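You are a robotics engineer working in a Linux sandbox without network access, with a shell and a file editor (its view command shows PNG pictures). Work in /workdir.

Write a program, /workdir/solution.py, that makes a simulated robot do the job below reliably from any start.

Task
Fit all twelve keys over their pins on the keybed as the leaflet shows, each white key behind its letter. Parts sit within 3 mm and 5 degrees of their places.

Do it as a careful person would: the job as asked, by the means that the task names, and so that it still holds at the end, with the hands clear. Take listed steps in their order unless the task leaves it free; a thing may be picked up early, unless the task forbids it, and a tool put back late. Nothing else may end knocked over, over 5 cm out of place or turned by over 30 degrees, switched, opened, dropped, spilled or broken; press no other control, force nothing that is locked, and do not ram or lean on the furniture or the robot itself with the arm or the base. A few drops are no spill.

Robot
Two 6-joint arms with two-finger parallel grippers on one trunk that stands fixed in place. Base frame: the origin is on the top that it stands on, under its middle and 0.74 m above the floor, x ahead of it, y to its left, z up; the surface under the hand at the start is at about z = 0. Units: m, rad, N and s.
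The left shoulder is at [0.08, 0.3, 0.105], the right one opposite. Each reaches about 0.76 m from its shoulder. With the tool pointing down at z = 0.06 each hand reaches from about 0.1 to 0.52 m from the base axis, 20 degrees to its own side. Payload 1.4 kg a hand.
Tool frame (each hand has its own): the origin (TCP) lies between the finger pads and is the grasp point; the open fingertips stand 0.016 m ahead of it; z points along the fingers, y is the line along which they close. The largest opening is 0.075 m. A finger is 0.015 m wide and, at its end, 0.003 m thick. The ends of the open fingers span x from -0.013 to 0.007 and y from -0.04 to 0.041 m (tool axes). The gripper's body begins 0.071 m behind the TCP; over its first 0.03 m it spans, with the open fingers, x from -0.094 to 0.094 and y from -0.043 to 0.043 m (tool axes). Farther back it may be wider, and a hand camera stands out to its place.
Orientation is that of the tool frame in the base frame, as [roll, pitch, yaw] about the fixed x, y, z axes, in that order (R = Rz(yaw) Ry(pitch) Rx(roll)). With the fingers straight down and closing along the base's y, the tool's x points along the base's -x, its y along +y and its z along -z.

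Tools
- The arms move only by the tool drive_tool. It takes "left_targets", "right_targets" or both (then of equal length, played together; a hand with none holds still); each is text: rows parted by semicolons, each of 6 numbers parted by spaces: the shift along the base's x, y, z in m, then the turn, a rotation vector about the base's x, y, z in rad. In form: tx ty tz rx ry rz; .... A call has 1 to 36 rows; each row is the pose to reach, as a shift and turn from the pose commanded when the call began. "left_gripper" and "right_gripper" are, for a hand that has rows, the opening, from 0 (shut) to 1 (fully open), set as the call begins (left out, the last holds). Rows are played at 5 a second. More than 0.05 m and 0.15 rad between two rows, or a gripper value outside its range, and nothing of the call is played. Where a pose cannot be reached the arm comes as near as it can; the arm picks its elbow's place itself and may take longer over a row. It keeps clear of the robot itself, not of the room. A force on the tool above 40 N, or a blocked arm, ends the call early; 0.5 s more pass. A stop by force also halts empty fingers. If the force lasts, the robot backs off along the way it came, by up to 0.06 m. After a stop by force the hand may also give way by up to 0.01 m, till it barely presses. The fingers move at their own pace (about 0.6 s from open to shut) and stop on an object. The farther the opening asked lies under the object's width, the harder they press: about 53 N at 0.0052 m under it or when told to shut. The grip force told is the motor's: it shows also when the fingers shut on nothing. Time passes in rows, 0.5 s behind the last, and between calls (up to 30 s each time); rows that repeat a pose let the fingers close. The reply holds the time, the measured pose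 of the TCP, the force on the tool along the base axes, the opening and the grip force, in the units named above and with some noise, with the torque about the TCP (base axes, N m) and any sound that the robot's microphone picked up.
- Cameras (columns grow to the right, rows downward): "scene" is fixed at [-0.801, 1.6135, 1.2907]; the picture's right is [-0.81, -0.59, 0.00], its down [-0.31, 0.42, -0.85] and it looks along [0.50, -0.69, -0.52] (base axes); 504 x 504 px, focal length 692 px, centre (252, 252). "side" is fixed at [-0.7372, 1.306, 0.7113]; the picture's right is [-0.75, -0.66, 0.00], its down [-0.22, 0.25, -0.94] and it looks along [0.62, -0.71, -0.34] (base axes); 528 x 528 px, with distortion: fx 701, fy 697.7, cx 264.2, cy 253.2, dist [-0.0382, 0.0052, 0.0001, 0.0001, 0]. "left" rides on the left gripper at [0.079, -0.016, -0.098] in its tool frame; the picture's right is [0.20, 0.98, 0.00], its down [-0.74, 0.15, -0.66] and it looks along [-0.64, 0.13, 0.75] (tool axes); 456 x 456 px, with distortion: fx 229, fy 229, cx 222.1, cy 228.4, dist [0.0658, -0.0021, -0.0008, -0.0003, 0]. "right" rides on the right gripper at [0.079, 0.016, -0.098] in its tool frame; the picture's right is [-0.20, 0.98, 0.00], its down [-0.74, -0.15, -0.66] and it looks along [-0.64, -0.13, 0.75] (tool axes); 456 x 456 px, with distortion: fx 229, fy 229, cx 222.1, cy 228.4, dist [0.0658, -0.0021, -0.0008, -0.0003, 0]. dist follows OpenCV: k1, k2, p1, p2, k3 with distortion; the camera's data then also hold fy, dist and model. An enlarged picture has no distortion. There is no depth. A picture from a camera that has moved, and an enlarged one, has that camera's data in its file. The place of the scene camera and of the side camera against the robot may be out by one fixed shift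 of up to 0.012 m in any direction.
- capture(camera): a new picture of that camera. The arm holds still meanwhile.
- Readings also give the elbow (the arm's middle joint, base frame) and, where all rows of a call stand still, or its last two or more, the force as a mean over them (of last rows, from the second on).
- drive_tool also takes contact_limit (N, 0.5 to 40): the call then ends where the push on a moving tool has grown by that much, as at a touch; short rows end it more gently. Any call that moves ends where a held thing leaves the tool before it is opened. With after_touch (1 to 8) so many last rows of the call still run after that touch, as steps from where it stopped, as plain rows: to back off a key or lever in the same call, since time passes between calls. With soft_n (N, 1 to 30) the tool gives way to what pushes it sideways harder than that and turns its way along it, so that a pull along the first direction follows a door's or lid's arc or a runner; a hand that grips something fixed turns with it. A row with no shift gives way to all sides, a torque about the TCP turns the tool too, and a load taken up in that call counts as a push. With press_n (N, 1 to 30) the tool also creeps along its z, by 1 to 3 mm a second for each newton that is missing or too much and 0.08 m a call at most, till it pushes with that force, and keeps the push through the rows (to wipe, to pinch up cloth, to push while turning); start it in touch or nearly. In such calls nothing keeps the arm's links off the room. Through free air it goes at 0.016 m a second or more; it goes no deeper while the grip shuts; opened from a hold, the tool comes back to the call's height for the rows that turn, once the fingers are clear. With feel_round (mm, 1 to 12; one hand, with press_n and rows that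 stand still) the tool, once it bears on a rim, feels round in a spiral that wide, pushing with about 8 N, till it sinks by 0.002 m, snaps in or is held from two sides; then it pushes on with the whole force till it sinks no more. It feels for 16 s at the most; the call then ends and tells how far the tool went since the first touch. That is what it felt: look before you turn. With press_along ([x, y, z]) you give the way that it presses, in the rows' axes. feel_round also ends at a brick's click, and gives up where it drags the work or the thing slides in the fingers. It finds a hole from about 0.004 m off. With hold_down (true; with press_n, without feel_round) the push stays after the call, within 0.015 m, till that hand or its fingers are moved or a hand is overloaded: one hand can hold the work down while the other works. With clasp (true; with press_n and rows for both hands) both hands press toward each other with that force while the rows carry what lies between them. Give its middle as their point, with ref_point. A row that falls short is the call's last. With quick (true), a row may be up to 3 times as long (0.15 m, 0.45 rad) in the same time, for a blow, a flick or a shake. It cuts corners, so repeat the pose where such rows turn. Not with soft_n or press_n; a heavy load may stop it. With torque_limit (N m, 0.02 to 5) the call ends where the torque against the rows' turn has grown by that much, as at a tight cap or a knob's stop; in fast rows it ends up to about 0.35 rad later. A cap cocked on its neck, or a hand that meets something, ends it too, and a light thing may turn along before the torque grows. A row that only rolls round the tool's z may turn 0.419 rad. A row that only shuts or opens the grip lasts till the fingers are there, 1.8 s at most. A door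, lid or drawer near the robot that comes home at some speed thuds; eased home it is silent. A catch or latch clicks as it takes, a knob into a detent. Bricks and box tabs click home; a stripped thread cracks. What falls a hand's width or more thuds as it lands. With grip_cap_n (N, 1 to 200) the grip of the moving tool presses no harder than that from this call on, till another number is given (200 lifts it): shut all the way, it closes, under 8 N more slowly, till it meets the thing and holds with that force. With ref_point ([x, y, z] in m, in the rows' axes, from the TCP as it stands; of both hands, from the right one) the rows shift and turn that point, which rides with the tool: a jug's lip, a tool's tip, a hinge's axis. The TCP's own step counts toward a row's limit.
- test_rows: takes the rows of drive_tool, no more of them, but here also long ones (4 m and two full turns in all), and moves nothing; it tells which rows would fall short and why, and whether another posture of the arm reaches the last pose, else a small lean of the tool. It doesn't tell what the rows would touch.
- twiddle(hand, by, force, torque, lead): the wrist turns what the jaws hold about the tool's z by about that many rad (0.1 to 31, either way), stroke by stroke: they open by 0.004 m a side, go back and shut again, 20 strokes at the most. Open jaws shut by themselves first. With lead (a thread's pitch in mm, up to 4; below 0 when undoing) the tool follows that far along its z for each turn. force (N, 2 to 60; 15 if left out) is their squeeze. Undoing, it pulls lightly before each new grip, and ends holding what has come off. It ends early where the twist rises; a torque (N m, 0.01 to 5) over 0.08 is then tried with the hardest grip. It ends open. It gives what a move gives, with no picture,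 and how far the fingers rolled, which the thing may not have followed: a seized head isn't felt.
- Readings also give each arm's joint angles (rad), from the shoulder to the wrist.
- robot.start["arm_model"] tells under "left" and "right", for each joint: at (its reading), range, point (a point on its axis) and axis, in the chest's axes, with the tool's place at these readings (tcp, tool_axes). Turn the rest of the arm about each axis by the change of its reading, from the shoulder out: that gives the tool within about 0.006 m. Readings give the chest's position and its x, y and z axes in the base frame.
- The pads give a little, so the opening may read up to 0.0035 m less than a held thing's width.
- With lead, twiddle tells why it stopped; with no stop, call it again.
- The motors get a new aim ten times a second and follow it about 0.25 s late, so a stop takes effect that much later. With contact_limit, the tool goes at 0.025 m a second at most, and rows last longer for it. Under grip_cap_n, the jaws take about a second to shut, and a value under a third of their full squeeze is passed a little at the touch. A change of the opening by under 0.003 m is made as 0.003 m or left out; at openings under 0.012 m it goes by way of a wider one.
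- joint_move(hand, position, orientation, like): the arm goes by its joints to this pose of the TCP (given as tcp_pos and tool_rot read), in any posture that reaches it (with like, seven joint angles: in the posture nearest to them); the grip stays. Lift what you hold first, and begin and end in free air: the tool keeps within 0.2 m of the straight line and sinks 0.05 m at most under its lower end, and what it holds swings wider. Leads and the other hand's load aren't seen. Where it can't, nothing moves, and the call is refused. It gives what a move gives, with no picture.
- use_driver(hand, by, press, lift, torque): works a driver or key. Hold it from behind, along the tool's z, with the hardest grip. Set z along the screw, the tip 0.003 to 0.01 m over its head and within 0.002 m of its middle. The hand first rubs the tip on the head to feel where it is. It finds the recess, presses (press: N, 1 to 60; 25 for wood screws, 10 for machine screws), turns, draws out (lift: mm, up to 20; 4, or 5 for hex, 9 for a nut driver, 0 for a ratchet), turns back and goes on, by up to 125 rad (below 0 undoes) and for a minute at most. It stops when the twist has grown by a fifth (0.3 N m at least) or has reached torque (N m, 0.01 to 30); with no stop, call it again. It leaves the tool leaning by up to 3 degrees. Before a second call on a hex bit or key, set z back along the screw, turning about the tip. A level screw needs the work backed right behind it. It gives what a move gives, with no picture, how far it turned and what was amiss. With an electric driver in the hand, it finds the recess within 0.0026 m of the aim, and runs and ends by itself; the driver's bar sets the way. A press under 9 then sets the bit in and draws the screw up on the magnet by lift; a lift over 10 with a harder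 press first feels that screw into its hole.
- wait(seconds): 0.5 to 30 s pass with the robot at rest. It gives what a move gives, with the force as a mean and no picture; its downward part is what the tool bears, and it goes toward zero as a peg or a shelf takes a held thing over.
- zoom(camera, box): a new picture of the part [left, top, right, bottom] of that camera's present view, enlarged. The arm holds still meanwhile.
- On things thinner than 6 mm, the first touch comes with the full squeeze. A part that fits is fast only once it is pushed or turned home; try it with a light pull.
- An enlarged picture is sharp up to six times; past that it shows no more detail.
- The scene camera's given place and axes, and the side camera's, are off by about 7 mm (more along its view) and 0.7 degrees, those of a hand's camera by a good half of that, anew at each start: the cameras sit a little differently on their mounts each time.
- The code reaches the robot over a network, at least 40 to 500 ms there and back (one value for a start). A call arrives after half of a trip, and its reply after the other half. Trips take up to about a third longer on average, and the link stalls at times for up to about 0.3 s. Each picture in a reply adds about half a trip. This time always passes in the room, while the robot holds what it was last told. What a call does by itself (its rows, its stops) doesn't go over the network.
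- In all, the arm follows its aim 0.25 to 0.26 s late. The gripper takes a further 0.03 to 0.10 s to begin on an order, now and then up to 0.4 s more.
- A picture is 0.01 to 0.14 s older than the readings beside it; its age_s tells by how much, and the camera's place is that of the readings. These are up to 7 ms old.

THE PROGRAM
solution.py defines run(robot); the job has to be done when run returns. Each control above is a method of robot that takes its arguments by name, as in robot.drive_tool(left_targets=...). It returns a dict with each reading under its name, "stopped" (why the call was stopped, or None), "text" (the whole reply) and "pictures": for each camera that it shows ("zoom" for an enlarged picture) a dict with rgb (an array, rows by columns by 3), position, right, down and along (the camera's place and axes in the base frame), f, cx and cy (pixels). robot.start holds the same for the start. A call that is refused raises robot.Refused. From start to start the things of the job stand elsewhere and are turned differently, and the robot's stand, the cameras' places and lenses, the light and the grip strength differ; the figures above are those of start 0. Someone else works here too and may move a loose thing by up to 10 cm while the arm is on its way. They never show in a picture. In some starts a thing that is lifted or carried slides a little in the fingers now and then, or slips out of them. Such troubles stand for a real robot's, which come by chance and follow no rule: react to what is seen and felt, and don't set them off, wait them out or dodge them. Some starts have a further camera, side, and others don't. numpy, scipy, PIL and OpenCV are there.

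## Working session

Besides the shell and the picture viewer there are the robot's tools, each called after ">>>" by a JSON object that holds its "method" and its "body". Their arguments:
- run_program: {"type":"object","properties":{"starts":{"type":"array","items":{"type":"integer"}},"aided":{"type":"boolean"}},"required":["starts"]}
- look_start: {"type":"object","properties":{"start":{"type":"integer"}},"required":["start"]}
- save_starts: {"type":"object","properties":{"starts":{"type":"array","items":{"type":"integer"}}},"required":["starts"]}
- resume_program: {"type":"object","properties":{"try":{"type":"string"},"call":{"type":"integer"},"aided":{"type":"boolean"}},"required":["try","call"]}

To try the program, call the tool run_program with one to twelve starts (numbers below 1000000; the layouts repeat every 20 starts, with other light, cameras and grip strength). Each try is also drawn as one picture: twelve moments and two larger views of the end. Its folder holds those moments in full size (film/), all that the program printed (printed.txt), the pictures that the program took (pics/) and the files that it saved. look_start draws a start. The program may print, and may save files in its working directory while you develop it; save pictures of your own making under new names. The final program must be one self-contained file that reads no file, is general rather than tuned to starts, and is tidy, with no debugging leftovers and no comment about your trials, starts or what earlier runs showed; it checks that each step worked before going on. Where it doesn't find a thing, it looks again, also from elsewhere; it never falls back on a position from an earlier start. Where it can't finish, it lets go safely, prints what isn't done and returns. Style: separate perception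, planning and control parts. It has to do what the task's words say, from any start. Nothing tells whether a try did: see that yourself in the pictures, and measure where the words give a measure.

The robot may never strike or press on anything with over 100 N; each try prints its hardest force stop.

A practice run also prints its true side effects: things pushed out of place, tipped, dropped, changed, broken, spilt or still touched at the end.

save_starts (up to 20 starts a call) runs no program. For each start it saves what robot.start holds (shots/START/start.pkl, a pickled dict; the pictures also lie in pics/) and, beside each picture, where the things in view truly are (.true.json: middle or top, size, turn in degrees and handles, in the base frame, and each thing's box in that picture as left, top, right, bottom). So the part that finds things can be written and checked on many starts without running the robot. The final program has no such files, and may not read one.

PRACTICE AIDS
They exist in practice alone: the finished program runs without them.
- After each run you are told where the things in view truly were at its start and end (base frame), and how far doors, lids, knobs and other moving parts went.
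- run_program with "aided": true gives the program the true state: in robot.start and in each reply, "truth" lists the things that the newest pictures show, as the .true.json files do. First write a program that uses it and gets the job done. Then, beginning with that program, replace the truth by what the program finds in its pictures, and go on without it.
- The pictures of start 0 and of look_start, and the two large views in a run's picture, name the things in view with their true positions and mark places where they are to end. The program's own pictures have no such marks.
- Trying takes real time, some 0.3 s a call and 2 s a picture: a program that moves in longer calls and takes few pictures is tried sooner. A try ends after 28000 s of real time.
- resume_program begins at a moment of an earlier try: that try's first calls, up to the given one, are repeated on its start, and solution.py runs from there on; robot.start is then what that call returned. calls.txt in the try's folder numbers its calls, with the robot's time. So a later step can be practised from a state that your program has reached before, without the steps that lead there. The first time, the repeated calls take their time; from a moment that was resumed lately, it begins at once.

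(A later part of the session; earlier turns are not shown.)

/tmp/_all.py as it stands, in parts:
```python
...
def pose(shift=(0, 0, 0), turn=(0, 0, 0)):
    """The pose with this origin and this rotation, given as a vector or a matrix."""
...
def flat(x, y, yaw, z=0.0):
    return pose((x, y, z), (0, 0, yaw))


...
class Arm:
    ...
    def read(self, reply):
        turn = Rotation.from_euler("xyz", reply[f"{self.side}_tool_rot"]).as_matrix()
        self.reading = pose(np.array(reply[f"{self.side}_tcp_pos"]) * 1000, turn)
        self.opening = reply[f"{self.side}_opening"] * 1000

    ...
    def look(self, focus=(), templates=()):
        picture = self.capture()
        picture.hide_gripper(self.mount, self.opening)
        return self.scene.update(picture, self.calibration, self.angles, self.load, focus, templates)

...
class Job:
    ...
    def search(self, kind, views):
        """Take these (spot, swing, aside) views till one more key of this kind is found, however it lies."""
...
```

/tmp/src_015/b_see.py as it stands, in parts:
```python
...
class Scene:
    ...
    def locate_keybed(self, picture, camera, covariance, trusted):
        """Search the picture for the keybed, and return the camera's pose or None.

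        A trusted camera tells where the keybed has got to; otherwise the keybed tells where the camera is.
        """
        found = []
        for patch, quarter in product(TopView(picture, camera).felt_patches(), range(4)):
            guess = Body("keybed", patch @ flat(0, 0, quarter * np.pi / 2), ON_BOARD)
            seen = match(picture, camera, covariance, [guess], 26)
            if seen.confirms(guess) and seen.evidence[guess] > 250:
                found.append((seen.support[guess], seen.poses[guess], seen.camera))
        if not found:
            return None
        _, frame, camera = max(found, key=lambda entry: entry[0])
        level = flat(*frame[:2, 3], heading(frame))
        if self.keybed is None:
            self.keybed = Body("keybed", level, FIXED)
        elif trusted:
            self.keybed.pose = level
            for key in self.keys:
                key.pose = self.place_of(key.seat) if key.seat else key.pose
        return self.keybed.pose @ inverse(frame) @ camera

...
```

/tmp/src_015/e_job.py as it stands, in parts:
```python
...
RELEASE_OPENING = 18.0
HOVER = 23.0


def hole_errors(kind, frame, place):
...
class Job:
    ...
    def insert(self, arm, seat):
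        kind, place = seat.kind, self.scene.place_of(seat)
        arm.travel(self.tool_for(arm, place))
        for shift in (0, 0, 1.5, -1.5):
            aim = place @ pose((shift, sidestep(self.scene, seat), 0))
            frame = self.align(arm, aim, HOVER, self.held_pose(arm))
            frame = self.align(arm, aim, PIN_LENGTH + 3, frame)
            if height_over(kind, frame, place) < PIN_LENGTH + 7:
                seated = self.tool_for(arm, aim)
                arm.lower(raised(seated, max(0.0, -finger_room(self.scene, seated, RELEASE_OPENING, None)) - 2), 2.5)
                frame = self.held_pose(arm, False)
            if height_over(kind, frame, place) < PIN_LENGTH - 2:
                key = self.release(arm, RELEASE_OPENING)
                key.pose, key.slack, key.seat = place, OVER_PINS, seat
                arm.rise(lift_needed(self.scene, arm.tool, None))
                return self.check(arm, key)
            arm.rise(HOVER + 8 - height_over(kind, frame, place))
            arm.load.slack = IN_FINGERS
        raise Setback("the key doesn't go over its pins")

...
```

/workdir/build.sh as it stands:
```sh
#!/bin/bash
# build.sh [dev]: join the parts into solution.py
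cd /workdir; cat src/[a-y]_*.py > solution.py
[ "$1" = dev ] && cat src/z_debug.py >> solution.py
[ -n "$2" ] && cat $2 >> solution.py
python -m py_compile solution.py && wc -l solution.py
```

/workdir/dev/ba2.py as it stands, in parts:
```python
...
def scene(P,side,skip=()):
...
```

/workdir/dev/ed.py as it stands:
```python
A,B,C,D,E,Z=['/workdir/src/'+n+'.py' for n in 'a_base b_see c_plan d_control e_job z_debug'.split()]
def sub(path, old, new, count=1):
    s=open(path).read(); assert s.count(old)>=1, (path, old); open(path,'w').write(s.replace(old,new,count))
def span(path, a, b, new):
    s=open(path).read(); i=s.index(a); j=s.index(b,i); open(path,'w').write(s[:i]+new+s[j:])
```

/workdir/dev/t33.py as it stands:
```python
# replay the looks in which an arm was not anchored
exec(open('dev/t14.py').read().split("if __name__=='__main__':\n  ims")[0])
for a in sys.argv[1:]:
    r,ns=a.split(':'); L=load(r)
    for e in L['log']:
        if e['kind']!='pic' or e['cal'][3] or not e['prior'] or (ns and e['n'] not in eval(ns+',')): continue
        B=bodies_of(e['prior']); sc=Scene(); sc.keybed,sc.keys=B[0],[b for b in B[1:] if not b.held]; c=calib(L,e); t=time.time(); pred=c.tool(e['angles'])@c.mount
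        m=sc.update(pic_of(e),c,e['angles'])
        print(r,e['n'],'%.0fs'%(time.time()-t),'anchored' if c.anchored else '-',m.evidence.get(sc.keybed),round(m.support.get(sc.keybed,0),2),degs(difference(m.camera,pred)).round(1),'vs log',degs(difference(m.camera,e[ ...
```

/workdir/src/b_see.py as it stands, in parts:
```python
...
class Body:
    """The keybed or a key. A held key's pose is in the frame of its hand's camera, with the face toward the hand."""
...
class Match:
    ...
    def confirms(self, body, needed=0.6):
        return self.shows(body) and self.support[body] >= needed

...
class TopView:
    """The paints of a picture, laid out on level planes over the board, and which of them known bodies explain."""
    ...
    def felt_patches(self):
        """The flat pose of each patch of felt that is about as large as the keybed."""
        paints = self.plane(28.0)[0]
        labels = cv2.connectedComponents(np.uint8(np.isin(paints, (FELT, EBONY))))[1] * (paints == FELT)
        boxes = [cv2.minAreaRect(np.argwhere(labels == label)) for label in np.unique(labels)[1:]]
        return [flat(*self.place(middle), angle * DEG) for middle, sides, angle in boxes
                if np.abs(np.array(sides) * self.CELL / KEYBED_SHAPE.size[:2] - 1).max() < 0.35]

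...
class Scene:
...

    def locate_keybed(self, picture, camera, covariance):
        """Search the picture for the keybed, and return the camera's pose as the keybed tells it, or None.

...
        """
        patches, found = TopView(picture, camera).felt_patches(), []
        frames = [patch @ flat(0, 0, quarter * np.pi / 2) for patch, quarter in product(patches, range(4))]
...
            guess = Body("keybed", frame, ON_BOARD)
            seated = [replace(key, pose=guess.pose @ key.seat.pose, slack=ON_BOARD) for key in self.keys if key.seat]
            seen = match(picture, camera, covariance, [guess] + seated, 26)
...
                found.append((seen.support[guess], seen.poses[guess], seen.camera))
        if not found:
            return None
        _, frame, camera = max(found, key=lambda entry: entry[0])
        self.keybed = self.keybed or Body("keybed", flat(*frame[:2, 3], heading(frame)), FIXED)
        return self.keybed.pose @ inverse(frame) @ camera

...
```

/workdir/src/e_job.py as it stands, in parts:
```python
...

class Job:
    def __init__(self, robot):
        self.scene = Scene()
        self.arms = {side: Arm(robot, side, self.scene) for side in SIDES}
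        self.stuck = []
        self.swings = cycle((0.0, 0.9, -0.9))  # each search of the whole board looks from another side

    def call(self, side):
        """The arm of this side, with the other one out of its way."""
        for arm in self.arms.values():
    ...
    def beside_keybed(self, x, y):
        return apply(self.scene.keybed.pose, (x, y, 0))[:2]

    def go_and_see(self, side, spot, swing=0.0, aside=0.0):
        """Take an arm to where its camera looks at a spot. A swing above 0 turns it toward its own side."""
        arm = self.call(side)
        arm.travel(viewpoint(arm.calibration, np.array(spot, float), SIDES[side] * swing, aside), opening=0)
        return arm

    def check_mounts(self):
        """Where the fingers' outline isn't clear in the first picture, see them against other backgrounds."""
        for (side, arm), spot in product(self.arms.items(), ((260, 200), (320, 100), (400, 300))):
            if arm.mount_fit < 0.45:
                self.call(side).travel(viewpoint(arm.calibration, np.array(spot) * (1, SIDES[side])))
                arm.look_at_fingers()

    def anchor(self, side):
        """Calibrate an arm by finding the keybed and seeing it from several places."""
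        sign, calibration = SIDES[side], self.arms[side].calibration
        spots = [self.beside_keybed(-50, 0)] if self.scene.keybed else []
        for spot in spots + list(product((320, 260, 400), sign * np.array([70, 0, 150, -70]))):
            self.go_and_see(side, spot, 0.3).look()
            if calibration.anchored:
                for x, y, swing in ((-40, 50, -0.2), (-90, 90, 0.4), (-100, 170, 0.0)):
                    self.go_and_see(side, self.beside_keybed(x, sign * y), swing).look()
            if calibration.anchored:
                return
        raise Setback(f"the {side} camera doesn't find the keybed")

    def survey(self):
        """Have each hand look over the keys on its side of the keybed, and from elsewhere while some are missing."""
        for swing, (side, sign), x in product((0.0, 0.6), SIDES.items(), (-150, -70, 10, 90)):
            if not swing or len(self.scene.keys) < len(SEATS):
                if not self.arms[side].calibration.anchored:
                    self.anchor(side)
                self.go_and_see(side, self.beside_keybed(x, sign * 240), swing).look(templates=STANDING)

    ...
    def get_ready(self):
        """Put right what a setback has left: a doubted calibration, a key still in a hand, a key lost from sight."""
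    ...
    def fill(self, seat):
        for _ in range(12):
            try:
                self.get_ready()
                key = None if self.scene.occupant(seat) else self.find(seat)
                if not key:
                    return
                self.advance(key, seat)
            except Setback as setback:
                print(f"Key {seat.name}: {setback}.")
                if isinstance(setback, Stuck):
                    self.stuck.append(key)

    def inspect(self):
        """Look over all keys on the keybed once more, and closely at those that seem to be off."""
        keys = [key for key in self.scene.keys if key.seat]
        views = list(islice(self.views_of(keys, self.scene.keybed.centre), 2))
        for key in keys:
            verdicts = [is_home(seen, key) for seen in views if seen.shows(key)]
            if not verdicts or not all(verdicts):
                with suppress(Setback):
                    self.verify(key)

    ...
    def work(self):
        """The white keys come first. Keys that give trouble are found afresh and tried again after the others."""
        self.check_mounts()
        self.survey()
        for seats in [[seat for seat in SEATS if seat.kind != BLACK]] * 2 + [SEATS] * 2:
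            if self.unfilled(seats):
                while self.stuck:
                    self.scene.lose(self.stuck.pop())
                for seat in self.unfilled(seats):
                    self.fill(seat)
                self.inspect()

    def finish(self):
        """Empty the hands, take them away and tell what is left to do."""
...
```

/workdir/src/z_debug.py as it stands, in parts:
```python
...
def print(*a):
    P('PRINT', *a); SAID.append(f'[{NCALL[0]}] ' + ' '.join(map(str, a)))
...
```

```bash
cd /workdir; cat > /tmp/p.py <<'E'
exec(open('/workdir/dev/ed.py').read())
span(B,'    def locate_keybed(','            guess = Body("keybed"','''    def locate_keybed(self, picture, camera, covariance):
        """Search the picture for the keybed, and return the camera's pose as the keybed tells it, or None.

        A part of the keybed also fits when turned round, so at first sight nearly all of it must show clearly.
        """
        patches, found = TopView(picture, camera).felt_patches(), []
        frames = [patch @ flat(0, 0, quarter * np.pi / 2) for patch, quarter in product(patches, range(4))]
        support, evidence = (0.6, 250) if self.keybed else (0.88, 400)
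        if self.keybed:
            frames = [frame for frame in frames if frame[:3, 0] @ self.keybed.pose[:3, 0] > 0.7] + [self.keybed.pose]
        for frame in frames:
''')
sub(B,'if seen.confirms(guess) and seen.evidence[guess] > 250:','if seen.confirms(guess, support) and seen.evidence[guess] > evidence:')
E
python /tmp/p.py; grep -n "def locate_keybed" -A 24 src/b_see.py
```

```text
734:    def locate_keybed(self, picture, camera, covariance):
735-        """Search the picture for the keybed, and return the camera's pose as the keybed tells it, or None.
736-
737-        A part of the keybed also fits when turned round, so at first sight nearly all of it must show clearly.
738-        """
739-        patches, found = TopView(picture, camera).felt_patches(), []
740-        frames = [patch @ flat(0, 0, quarter * np.pi / 2) for patch, quarter in product(patches, range(4))]
741-        support, evidence = (0.6, 250) if self.keybed else (0.88, 400)
742-        if self.keybed:
743-            frames = [frame for frame in frames if frame[:3, 0] @ self.keybed.pose[:3, 0] > 0.7] + [self.keybed.pose]
744-        for frame in frames:
745-            guess = Body("keybed", frame, ON_BOARD)
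746-            seated = [replace(key, pose=guess.pose @ key.seat.pose, slack=ON_BOARD) for key in self.keys if key.seat]
747-            seen = match(picture, camera, covariance, [guess] + seated, 26)
748-            if seen.confirms(guess, support) and seen.evidence[guess] > evidence:
749-                found.append((seen.support[guess], seen.poses[guess], seen.camera))
750-        if not found:
751-            return None
752-        _, frame, camera = max(found, key=lambda entry: entry[0])
753-        self.keybed = self.keybed or Body("keybed", flat(*frame[:2, 3], heading(frame)), FIXED)
754-        return self.keybed.pose @ inverse(frame) @ camera
755-
756-    def update(self, picture, calibration, angles, load=None, focus=(), templates=()):
757-        """Bring the scene and an arm's calibration in line with a new picture, and return the match.
758-
```

```bash
cd /workdir; cat > dev/t38.py <<'E'
import re,glob,numpy as np
rows=[]
for f in sorted(glob.glob('runs/0[12]*/log.txt')):
    if int(f[5:8])<14: continue
    L=open(f).read().split('\n'); ats=[]; name=None
    for i,l in enumerate(L):
        if 'INSERT' in l: name=l.split(None,2)[2]; ats=[]; low=False
        m=re.search(r' at \(([^)]*)\) \(([^)]*)\)',l)
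        if 'ALIGN' in l: al=' 13.7 ' in l
        if m and name:
            v=np.array((m[1]+' '+m[2]).split(),float)
            d=[x for x in L[i-3:i] if 'drive' in x]
            if ats and d and al:
                dz=float(re.search(r'\(([^)]*)\)',d[-1])[1].split()[2])
                if dz<-9 and max(ats[-1][2],ats[-1][5])<17.7: rows.append((f[5:-8],name,ats[-1],v))
            ats.append(v)
print(len(rows))
ok=np.array([max(r[3][2],r[3][5])<8.7 for r in rows]); B=np.array([r[2] for r in rows]); A=np.array([r[3] for r in rows]); blk=np.array(['sharp' in r[1] for r in rows]); left=np.array([r[1].startswith('left') for r in rows])
for nm,s in (('white',~blk),('black',blk)):
    print(nm,s.sum(),'fail',(~ok&s).sum(),'drift',(A-B)[s&ok].mean(0).round(2),(A-B)[s&ok].std(0).round(2))
    for ax,t in ((0,'x'),(1,'yfront'),(4,'yrear')):
        print('  ',t,' '.join('%.1f:%d/%d'%(lo+.25,(~ok&s&(B[:,ax]>=lo)&(B[:,ax]<lo+.5)).sum(),(s&(B[:,ax]>=lo)&(B[:,ax]<lo+.5)).sum()) for lo in np.arange(-2.5,2.5,.5)))
    print('  end x ok',np.percentile(A[s&ok,0],(0,1,5,50,95,99,100)).round(2),'y',np.percentile(A[s&ok,1],(0,1,5,50,95,99,100)).round(2))
for r,o in zip(rows,ok):
    if not o: print(r[0],r[1],r[2],r[3])
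E
python dev/t38.py
```

```text
779
white 470 fail 14 drift [ -0.07   0.24 -11.76  -0.07   0.29 -11.5 ] [0.58 0.46 2.3  0.58 0.49 2.48]
   x -2.2:0/0 -1.8:0/0 -1.2:1/21 -0.8:1/75 -0.2:0/127 0.2:2/138 0.8:4/77 1.2:2/28 1.8:1/1 2.2:0/0
   yfront -2.2:0/0 -1.8:1/1 -1.2:1/42 -0.8:2/137 -0.2:3/169 0.2:3/102 0.8:2/16 1.2:2/2 1.8:0/0 2.2:0/0
   yrear -2.2:0/0 -1.8:1/3 -1.2:0/49 -0.8:2/130 -0.2:5/159 0.2:2/105 0.8:4/22 1.2:0/1 1.8:0/0 2.2:0/0
  end x ok [-1.5 -0.9 -0.7  0.   0.3  0.5  0.6] y [-1.   -0.85 -0.7  -0.2   0.4   0.6   0.8 ]
black 309 fail 11 drift [ -0.22   0.04 -12.77  -0.22   0.04 -12.63] [0.55 0.48 1.17 0.54 0.5  1.27]
   x -2.2:0/1 -1.8:0/0 -1.2:0/9 -0.8:1/72 -0.2:1/91 0.2:2/80 0.8:5/48 1.2:0/6 1.8:1/1 2.2:0/0
   yfront -2.2:0/0 -1.8:0/0 -1.2:0/2 -0.8:1/54 -0.2:1/97 0.2:6/100 0.8:3/53 1.2:0/2 1.8:0/1 2.2:0/0
   yrear -2.2:0/0 -1.8:0/0 -1.2:0/3 -0.8:1/59 -0.2:2/101 0.2:7/89 0.8:1/54 1.2:0/2 1.8:0/1 2.2:0/0
  end x ok [-1.9 -1.2 -1.  -0.4  0.1  0.3  0.7] y [-1.1 -0.6 -0.4 -0.   0.4  0.6  0.7]
015_start13 left C [-3.2  0.9 14.5 -3.2  0.6 14.6] [-2.4  1.  13.3 -2.4  0.1 15.1]
015_start13 left C [-2.9  1.1 14.3 -2.9  0.5 14.4] [-1.9  2.8 13.7 -1.8  2.1 14.9]
015_start13 left C [-1.2  0.7 14.2 -1.2 -0.2 14.5] [-1.   1.  13.2 -1.   0.3 14.9]
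015_start13 left C [-3.6  1.1 13.8 -3.6  0.1 13.9] [-3.5  2.4 13.  -3.4  1.8 14.8]
015_start17 left D sharp [-0.6  0.2 13.5 -0.6  0.3 13.4] [ 1.6 -0.3 11.6  1.6 -0.2 12.9]
015_start18 left D sharp [ 0.4 -0.6 13.6  0.4 -0.6 13.5] [ 1.7 -1.  12.4  1.7 -1.1 14.1]
015_start19 right G sharp [ 0.8  0.6 13.   0.8  0.2 12.7] [ 1.2  0.9 11.8  1.2  0.6 13. ]
015_start6 left G [ 0.8 -0.9 14.5  0.8 -0.3 14.8] [ 1.6 -1.4 11.2  1.6 -0.8 13.4]
016_start23 left D [ 0.   0.4 13.6  0.   0.5 13.4] [ 1.9 -0.4 10.4  1.9 -0.2 11.6]
018_start102 left D [ 0.8  0.2 14.2  0.8  0.5 14. ] [ 2.  -0.4 11.1  2.  -0.1 12.5]
018_start104 left E [ 1.2 -1.8 16.   1.2 -1.8 16.9] [-0.5 -1.8 12.  -0.5 -2.  13.1]
018_start120 left D sharp [ 0.3 -0.5 14.   0.3 -0.5 13.7] [ 1.3 -0.8 11.5  1.3 -0.9 13. ]
018_start120 left D sharp [ 0.5  0.5 13.8  0.5  0.3 13.8] [ 0.8  0.3 12.2  0.8  0.1 13.9]
018_start120 left D sharp [ 0.8  0.4 12.7  0.8  0.2 12.6] [ 1.6  0.3 11.5  1.6  0.  12.1]
018_start25 right A sharp [ 2.6 -0.  11.9  2.6 -0.1 12.3] [ 2.7 -0.1 10.6  2.7 -0.  12.1]
019_start127 left A [ 0.1  0.2 15.1  0.1 -0.1 14.8] [ 2.  -1.5 10.9  2.  -1.6 11.9]
020_start206 left G [-0.6 -1.1 15.1 -0.6 -0.7 15.1] [ 1.  -2.3 10.6  1.  -1.6 12.1]
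020_start211 right G sharp [ 0.9  0.4 13.7  0.9  0.2 14. ] [ 1.4  0.5 11.6  1.3  0.4 13.1]
024_start301 left C [ 0.6 -0.4 14.4  0.7 -0.5 14.5] [ 1.8 -0.8 10.4  1.8 -1.2 12.4]
024_start301 left C [ 0.9 -0.2 14.1  0.9 -0.5 14. ] [ 1.8 -0.7 10.6  1.8 -1.1 12.1]
024_start301 left C [ 1.7 -0.3 14.6  1.7 -0.7 15. ] [ 2.5 -0.8 10.6  2.5 -1.2 12.3]
024_start301 right A sharp [-0.2  0.1 12.4 -0.2  0.1 12.1] [ 1.2  0.7 11.6  1.2  0.8 12.2]
024_start301 right A sharp [ 0.7  0.9 14.4  0.7  0.7 14.2] [ 1.1  1.3 12.   1.1  1.4 12.7]
024_start301 right A sharp [ 1.8  0.2 12.2  1.8  0.3 12. ] [ 2.   0.4 12.1  2.   0.5 13.1]
024_start318 left D [ 1.  -0.8 15.5  1.  -0.  15.8] [ 2.1 -1.3 10.6  2.1 -0.4 12.7]
```

```bash
cd /workdir; cat > /tmp/p.py <<'E'
exec(open('/workdir/dev/ed.py').read())
sub(D,'HOVER = 23.0\n','HOVER = 23.0\nAIMS = (-0.6, -1.4, -0.6, 0.6, -1.4)  # how far behind its place a key is aimed at each try at its pins\n')
sub(D,'for shift in (0, 0, 1.5, -1.5):','for shift in AIMS:')
span(E,'        spots = [self.beside_keybed(-50, 0)]','    def survey(','''        spots = [self.beside_keybed(-50, 0)] if self.scene.keybed else []
        spots += product((320, 260, 400), sign * np.array([70, 0, 150, -70]))
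        for first_swing, spot in product((0.3, -0.3), spots):
            self.go_and_see(side, spot, first_swing).look()
            for x, y, swing in ((-40, 50, -0.2), (-90, 90, 0.4), (-100, 170, 0.0)):
                if calibration.anchored:
                    self.go_and_see(side, self.beside_keybed(x, sign * y), swing).look()
            if calibration.anchored:
                return
        raise RuntimeError(f"the {side} camera doesn't find the keybed")

''')
sub(E,'''class Job:
''','''def persist(step):
    """Take a step, and begin it again after a setback, twice at most."""
    for _ in range(2):
        with suppress(Setback):
            return step()
    return step()


class Job:
''')
sub(E,'''        self.check_mounts()
        self.survey()
''','''        persist(self.check_mounts)
        persist(self.survey)
''')
sub(E,'''                self.inspect()

''','''                persist(self.inspect)

''')
sub(E,'''        keys = [key for key in self.scene.keys if key.seat]
        views = list(islice''','''        self.get_ready()
        keys = [key for key in self.scene.keys if key.seat]
        views = list(islice''')
E
python /tmp/p.py; sed -n 1,70p src/e_job.py; ./build.sh dev; export OMP_NUM_THREADS=1; python dev/t33.py 021_start221: 2>&1 | head -20
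```

```text
# ======================================================================================================================
# The job
# ======================================================================================================================

SIDES = {"left": 1, "right": -1}


def persist(step):
    """Take a step, and begin it again after a setback, twice at most."""
    for _ in range(2):
        with suppress(Setback):
            return step()
    return step()


class Job:
    def __init__(self, robot):
        self.scene = Scene()
        self.arms = {side: Arm(robot, side, self.scene) for side in SIDES}
        self.stuck = []
        self.swings = cycle((0.0, 0.9, -0.9))  # each search of the whole board looks from another side

    def call(self, side):
        """The arm of this side, with the other one out of its way."""
        for arm in self.arms.values():
            if arm.side != side:
                arm.park()
        return self.arms[side]

    def nearest_side(self, spot):
        return min(self.arms, key=lambda side: np.linalg.norm(self.arms[side].chain.points[0, :2] - spot[:2]))

    def beside_keybed(self, x, y):
        return apply(self.scene.keybed.pose, (x, y, 0))[:2]

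    def go_and_see(self, side, spot, swing=0.0, aside=0.0):
        """Take an arm to where its camera looks at a spot. A swing above 0 turns it toward its own side."""
        arm = self.call(side)
        arm.travel(viewpoint(arm.calibration, np.array(spot, float), SIDES[side] * swing, aside), opening=0)
        return arm

    def check_mounts(self):
        """Where the fingers' outline isn't clear in the first picture, see them against other backgrounds."""
        for (side, arm), spot in product(self.arms.items(), ((260, 200), (320, 100), (400, 300))):
            if arm.mount_fit < 0.45:
                self.call(side).travel(viewpoint(arm.calibration, np.array(spot) * (1, SIDES[side])))
                arm.look_at_fingers()

    def anchor(self, side):
        """Calibrate an arm by finding the keybed and seeing it from several places."""
        sign, calibration = SIDES[side], self.arms[side].calibration
        spots = [self.beside_keybed(-50, 0)] if self.scene.keybed else []
        spots += product((320, 260, 400), sign * np.array([70, 0, 150, -70]))
        for first_swing, spot in product((0.3, -0.3), spots):
            self.go_and_see(side, spot, first_swing).look()
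            for x, y, swing in ((-40, 50, -0.2), (-90, 90, 0.4), (-100, 170, 0.0)):
                if calibration.anchored:
                    self.go_and_see(side, self.beside_keybed(x, sign * y), swing).look()
            if calibration.anchored:
                return
        raise RuntimeError(f"the {side} camera doesn't find the keybed")

    def survey(self):
        """Have each hand look over the keys on its side of the keybed, and from elsewhere while some are missing."""
        for swing, (side, sign), x in product((0.0, 0.6), SIDES.items(), (-150, -70, 10, 90)):
            if not swing or len(self.scene.keys) < len(SEATS):
                if not self.arms[side].calibration.anchored:
                    self.anchor(side)
                self.go_and_see(side, self.beside_keybed(x, sign * 240), swing).look(templates=STANDING)

1939 solution.py
021_start221 20 1s anchored 512 0.98 [  5.7 -24.1  -2.4   1.9  -1.6  -0.7] vs log [0. 0. 0. 0. 0. 0.]
021_start221 657 1s - None 0 [ 0. -0. -0.  0.  0.  0.] vs log [0. 0. 0. 0. 0. 0.]
021_start221 665 0s - None 0 [-0. -0. -0.  0. -0.  0.] vs log [0. 0. 0. 0. 0. 0.]
021_start221 667 2s anchored 821 0.84 [-1.3 -2.1 -0.4  0.5  0.1 -0.1] vs log [-1.3 -2.1 -0.4  0.5  0.1 -0.1]
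021_start221 669 2s anchored 699 0.87 [-1.7 -1.9  0.3  0.4  0.2 -0.1] vs log [-1.7 -1.9  0.3  0.4  0.2 -0.1]
021_start221 671 2s anchored 854 0.88 [-0.6 -1.2 -1.   0.5  0.1  0.2] vs log [-0.6 -1.2 -1.   0.5  0.1  0.2]
021_start221 673 2s anchored 791 0.93 [-2.6 -1.6  1.1  0.1 -0.1 -0.1] vs log [-2.6 -1.6  1.1  0.1 -0.1 -0.1]
021_start221 675 2s - None 0 [-0.  0. -0.  0.  0.  0.] vs log [0. 0. 0. 0. 0. 0.]
021_start221 677 1s anchored 618 0.93 [-2.9 -2.9  0.1  0.6  0.3  0. ] vs log [-2.9 -2.9  0.1  0.6  0.3  0. ]
021_start221 679 2s anchored 753 0.95 [-1.2 -1.3 -2.2  0.8  0.1  0.1] vs log [-1.2 -1.3 -2.2  0.8  0.1  0.1]
021_start221 681 1s anchored 363 0.93 [-3.2 -2.6  1.7  0.2  0.2  0.1] vs log [-3.2 -2.6  1.7  0.2  0.2  0.1]
021_start221 683 1s anchored 635 0.89 [-0.5 -1.1 -1.3  0.8  0.3  0. ] vs log [-0.5 -1.1 -1.3  0.8  0.3  0. ]
021_start221 685 1s anchored 900 0.95 [-1.2 -1.3  0.4  0.1  0.  -0.1] vs log [-1.2 -1.3  0.4  0.1  0.  -0.1]
021_start221 687 2s anchored 783 0.96 [ 0.1 -0.4 -1.4  0.4 -0.   0.2] vs log [ 0.1 -0.4 -1.4  0.4 -0.   0.2]
021_start221 689 3s anchored 595 0.97 [-1.6 -0.8  0.9 -0.1 -0.1 -0.1] vs log [-1.6 -0.8  0.9 -0.1 -0.1 -0.1]
021_start221 691 2s anchored 443 0.95 [ 0.7  0.2 -1.8  0.7  0.4 -0. ] vs log [ 0.7  0.2 -1.8  0.7  0.4 -0. ]
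021_start221 693 2s anchored 823 0.85 [-1.8 -2.4 -0.5  0.5  0.1 -0.1] vs log [-1.8 -2.4 -0.5  0.5  0.1 -0.1]
021_start221 695 1s anchored 724 0.88 [-1.9 -2.1  0.1  0.4  0.2 -0.1] vs log [-1.9 -2.1  0.1  0.4  0.2 -0.1]
021_start221 697 2s anchored 868 0.87 [-0.7 -1.2 -1.   0.6  0.1  0.1] vs log [-0.7 -1.2 -1.   0.6  0.1  0.1]
021_start221 699 2s anchored 798 0.93 [-2.5 -1.2  1.3  0.1 -0.1 -0.1] vs log [-2.5 -1.2  1.3  0.1 -0.1 -0.1]
```

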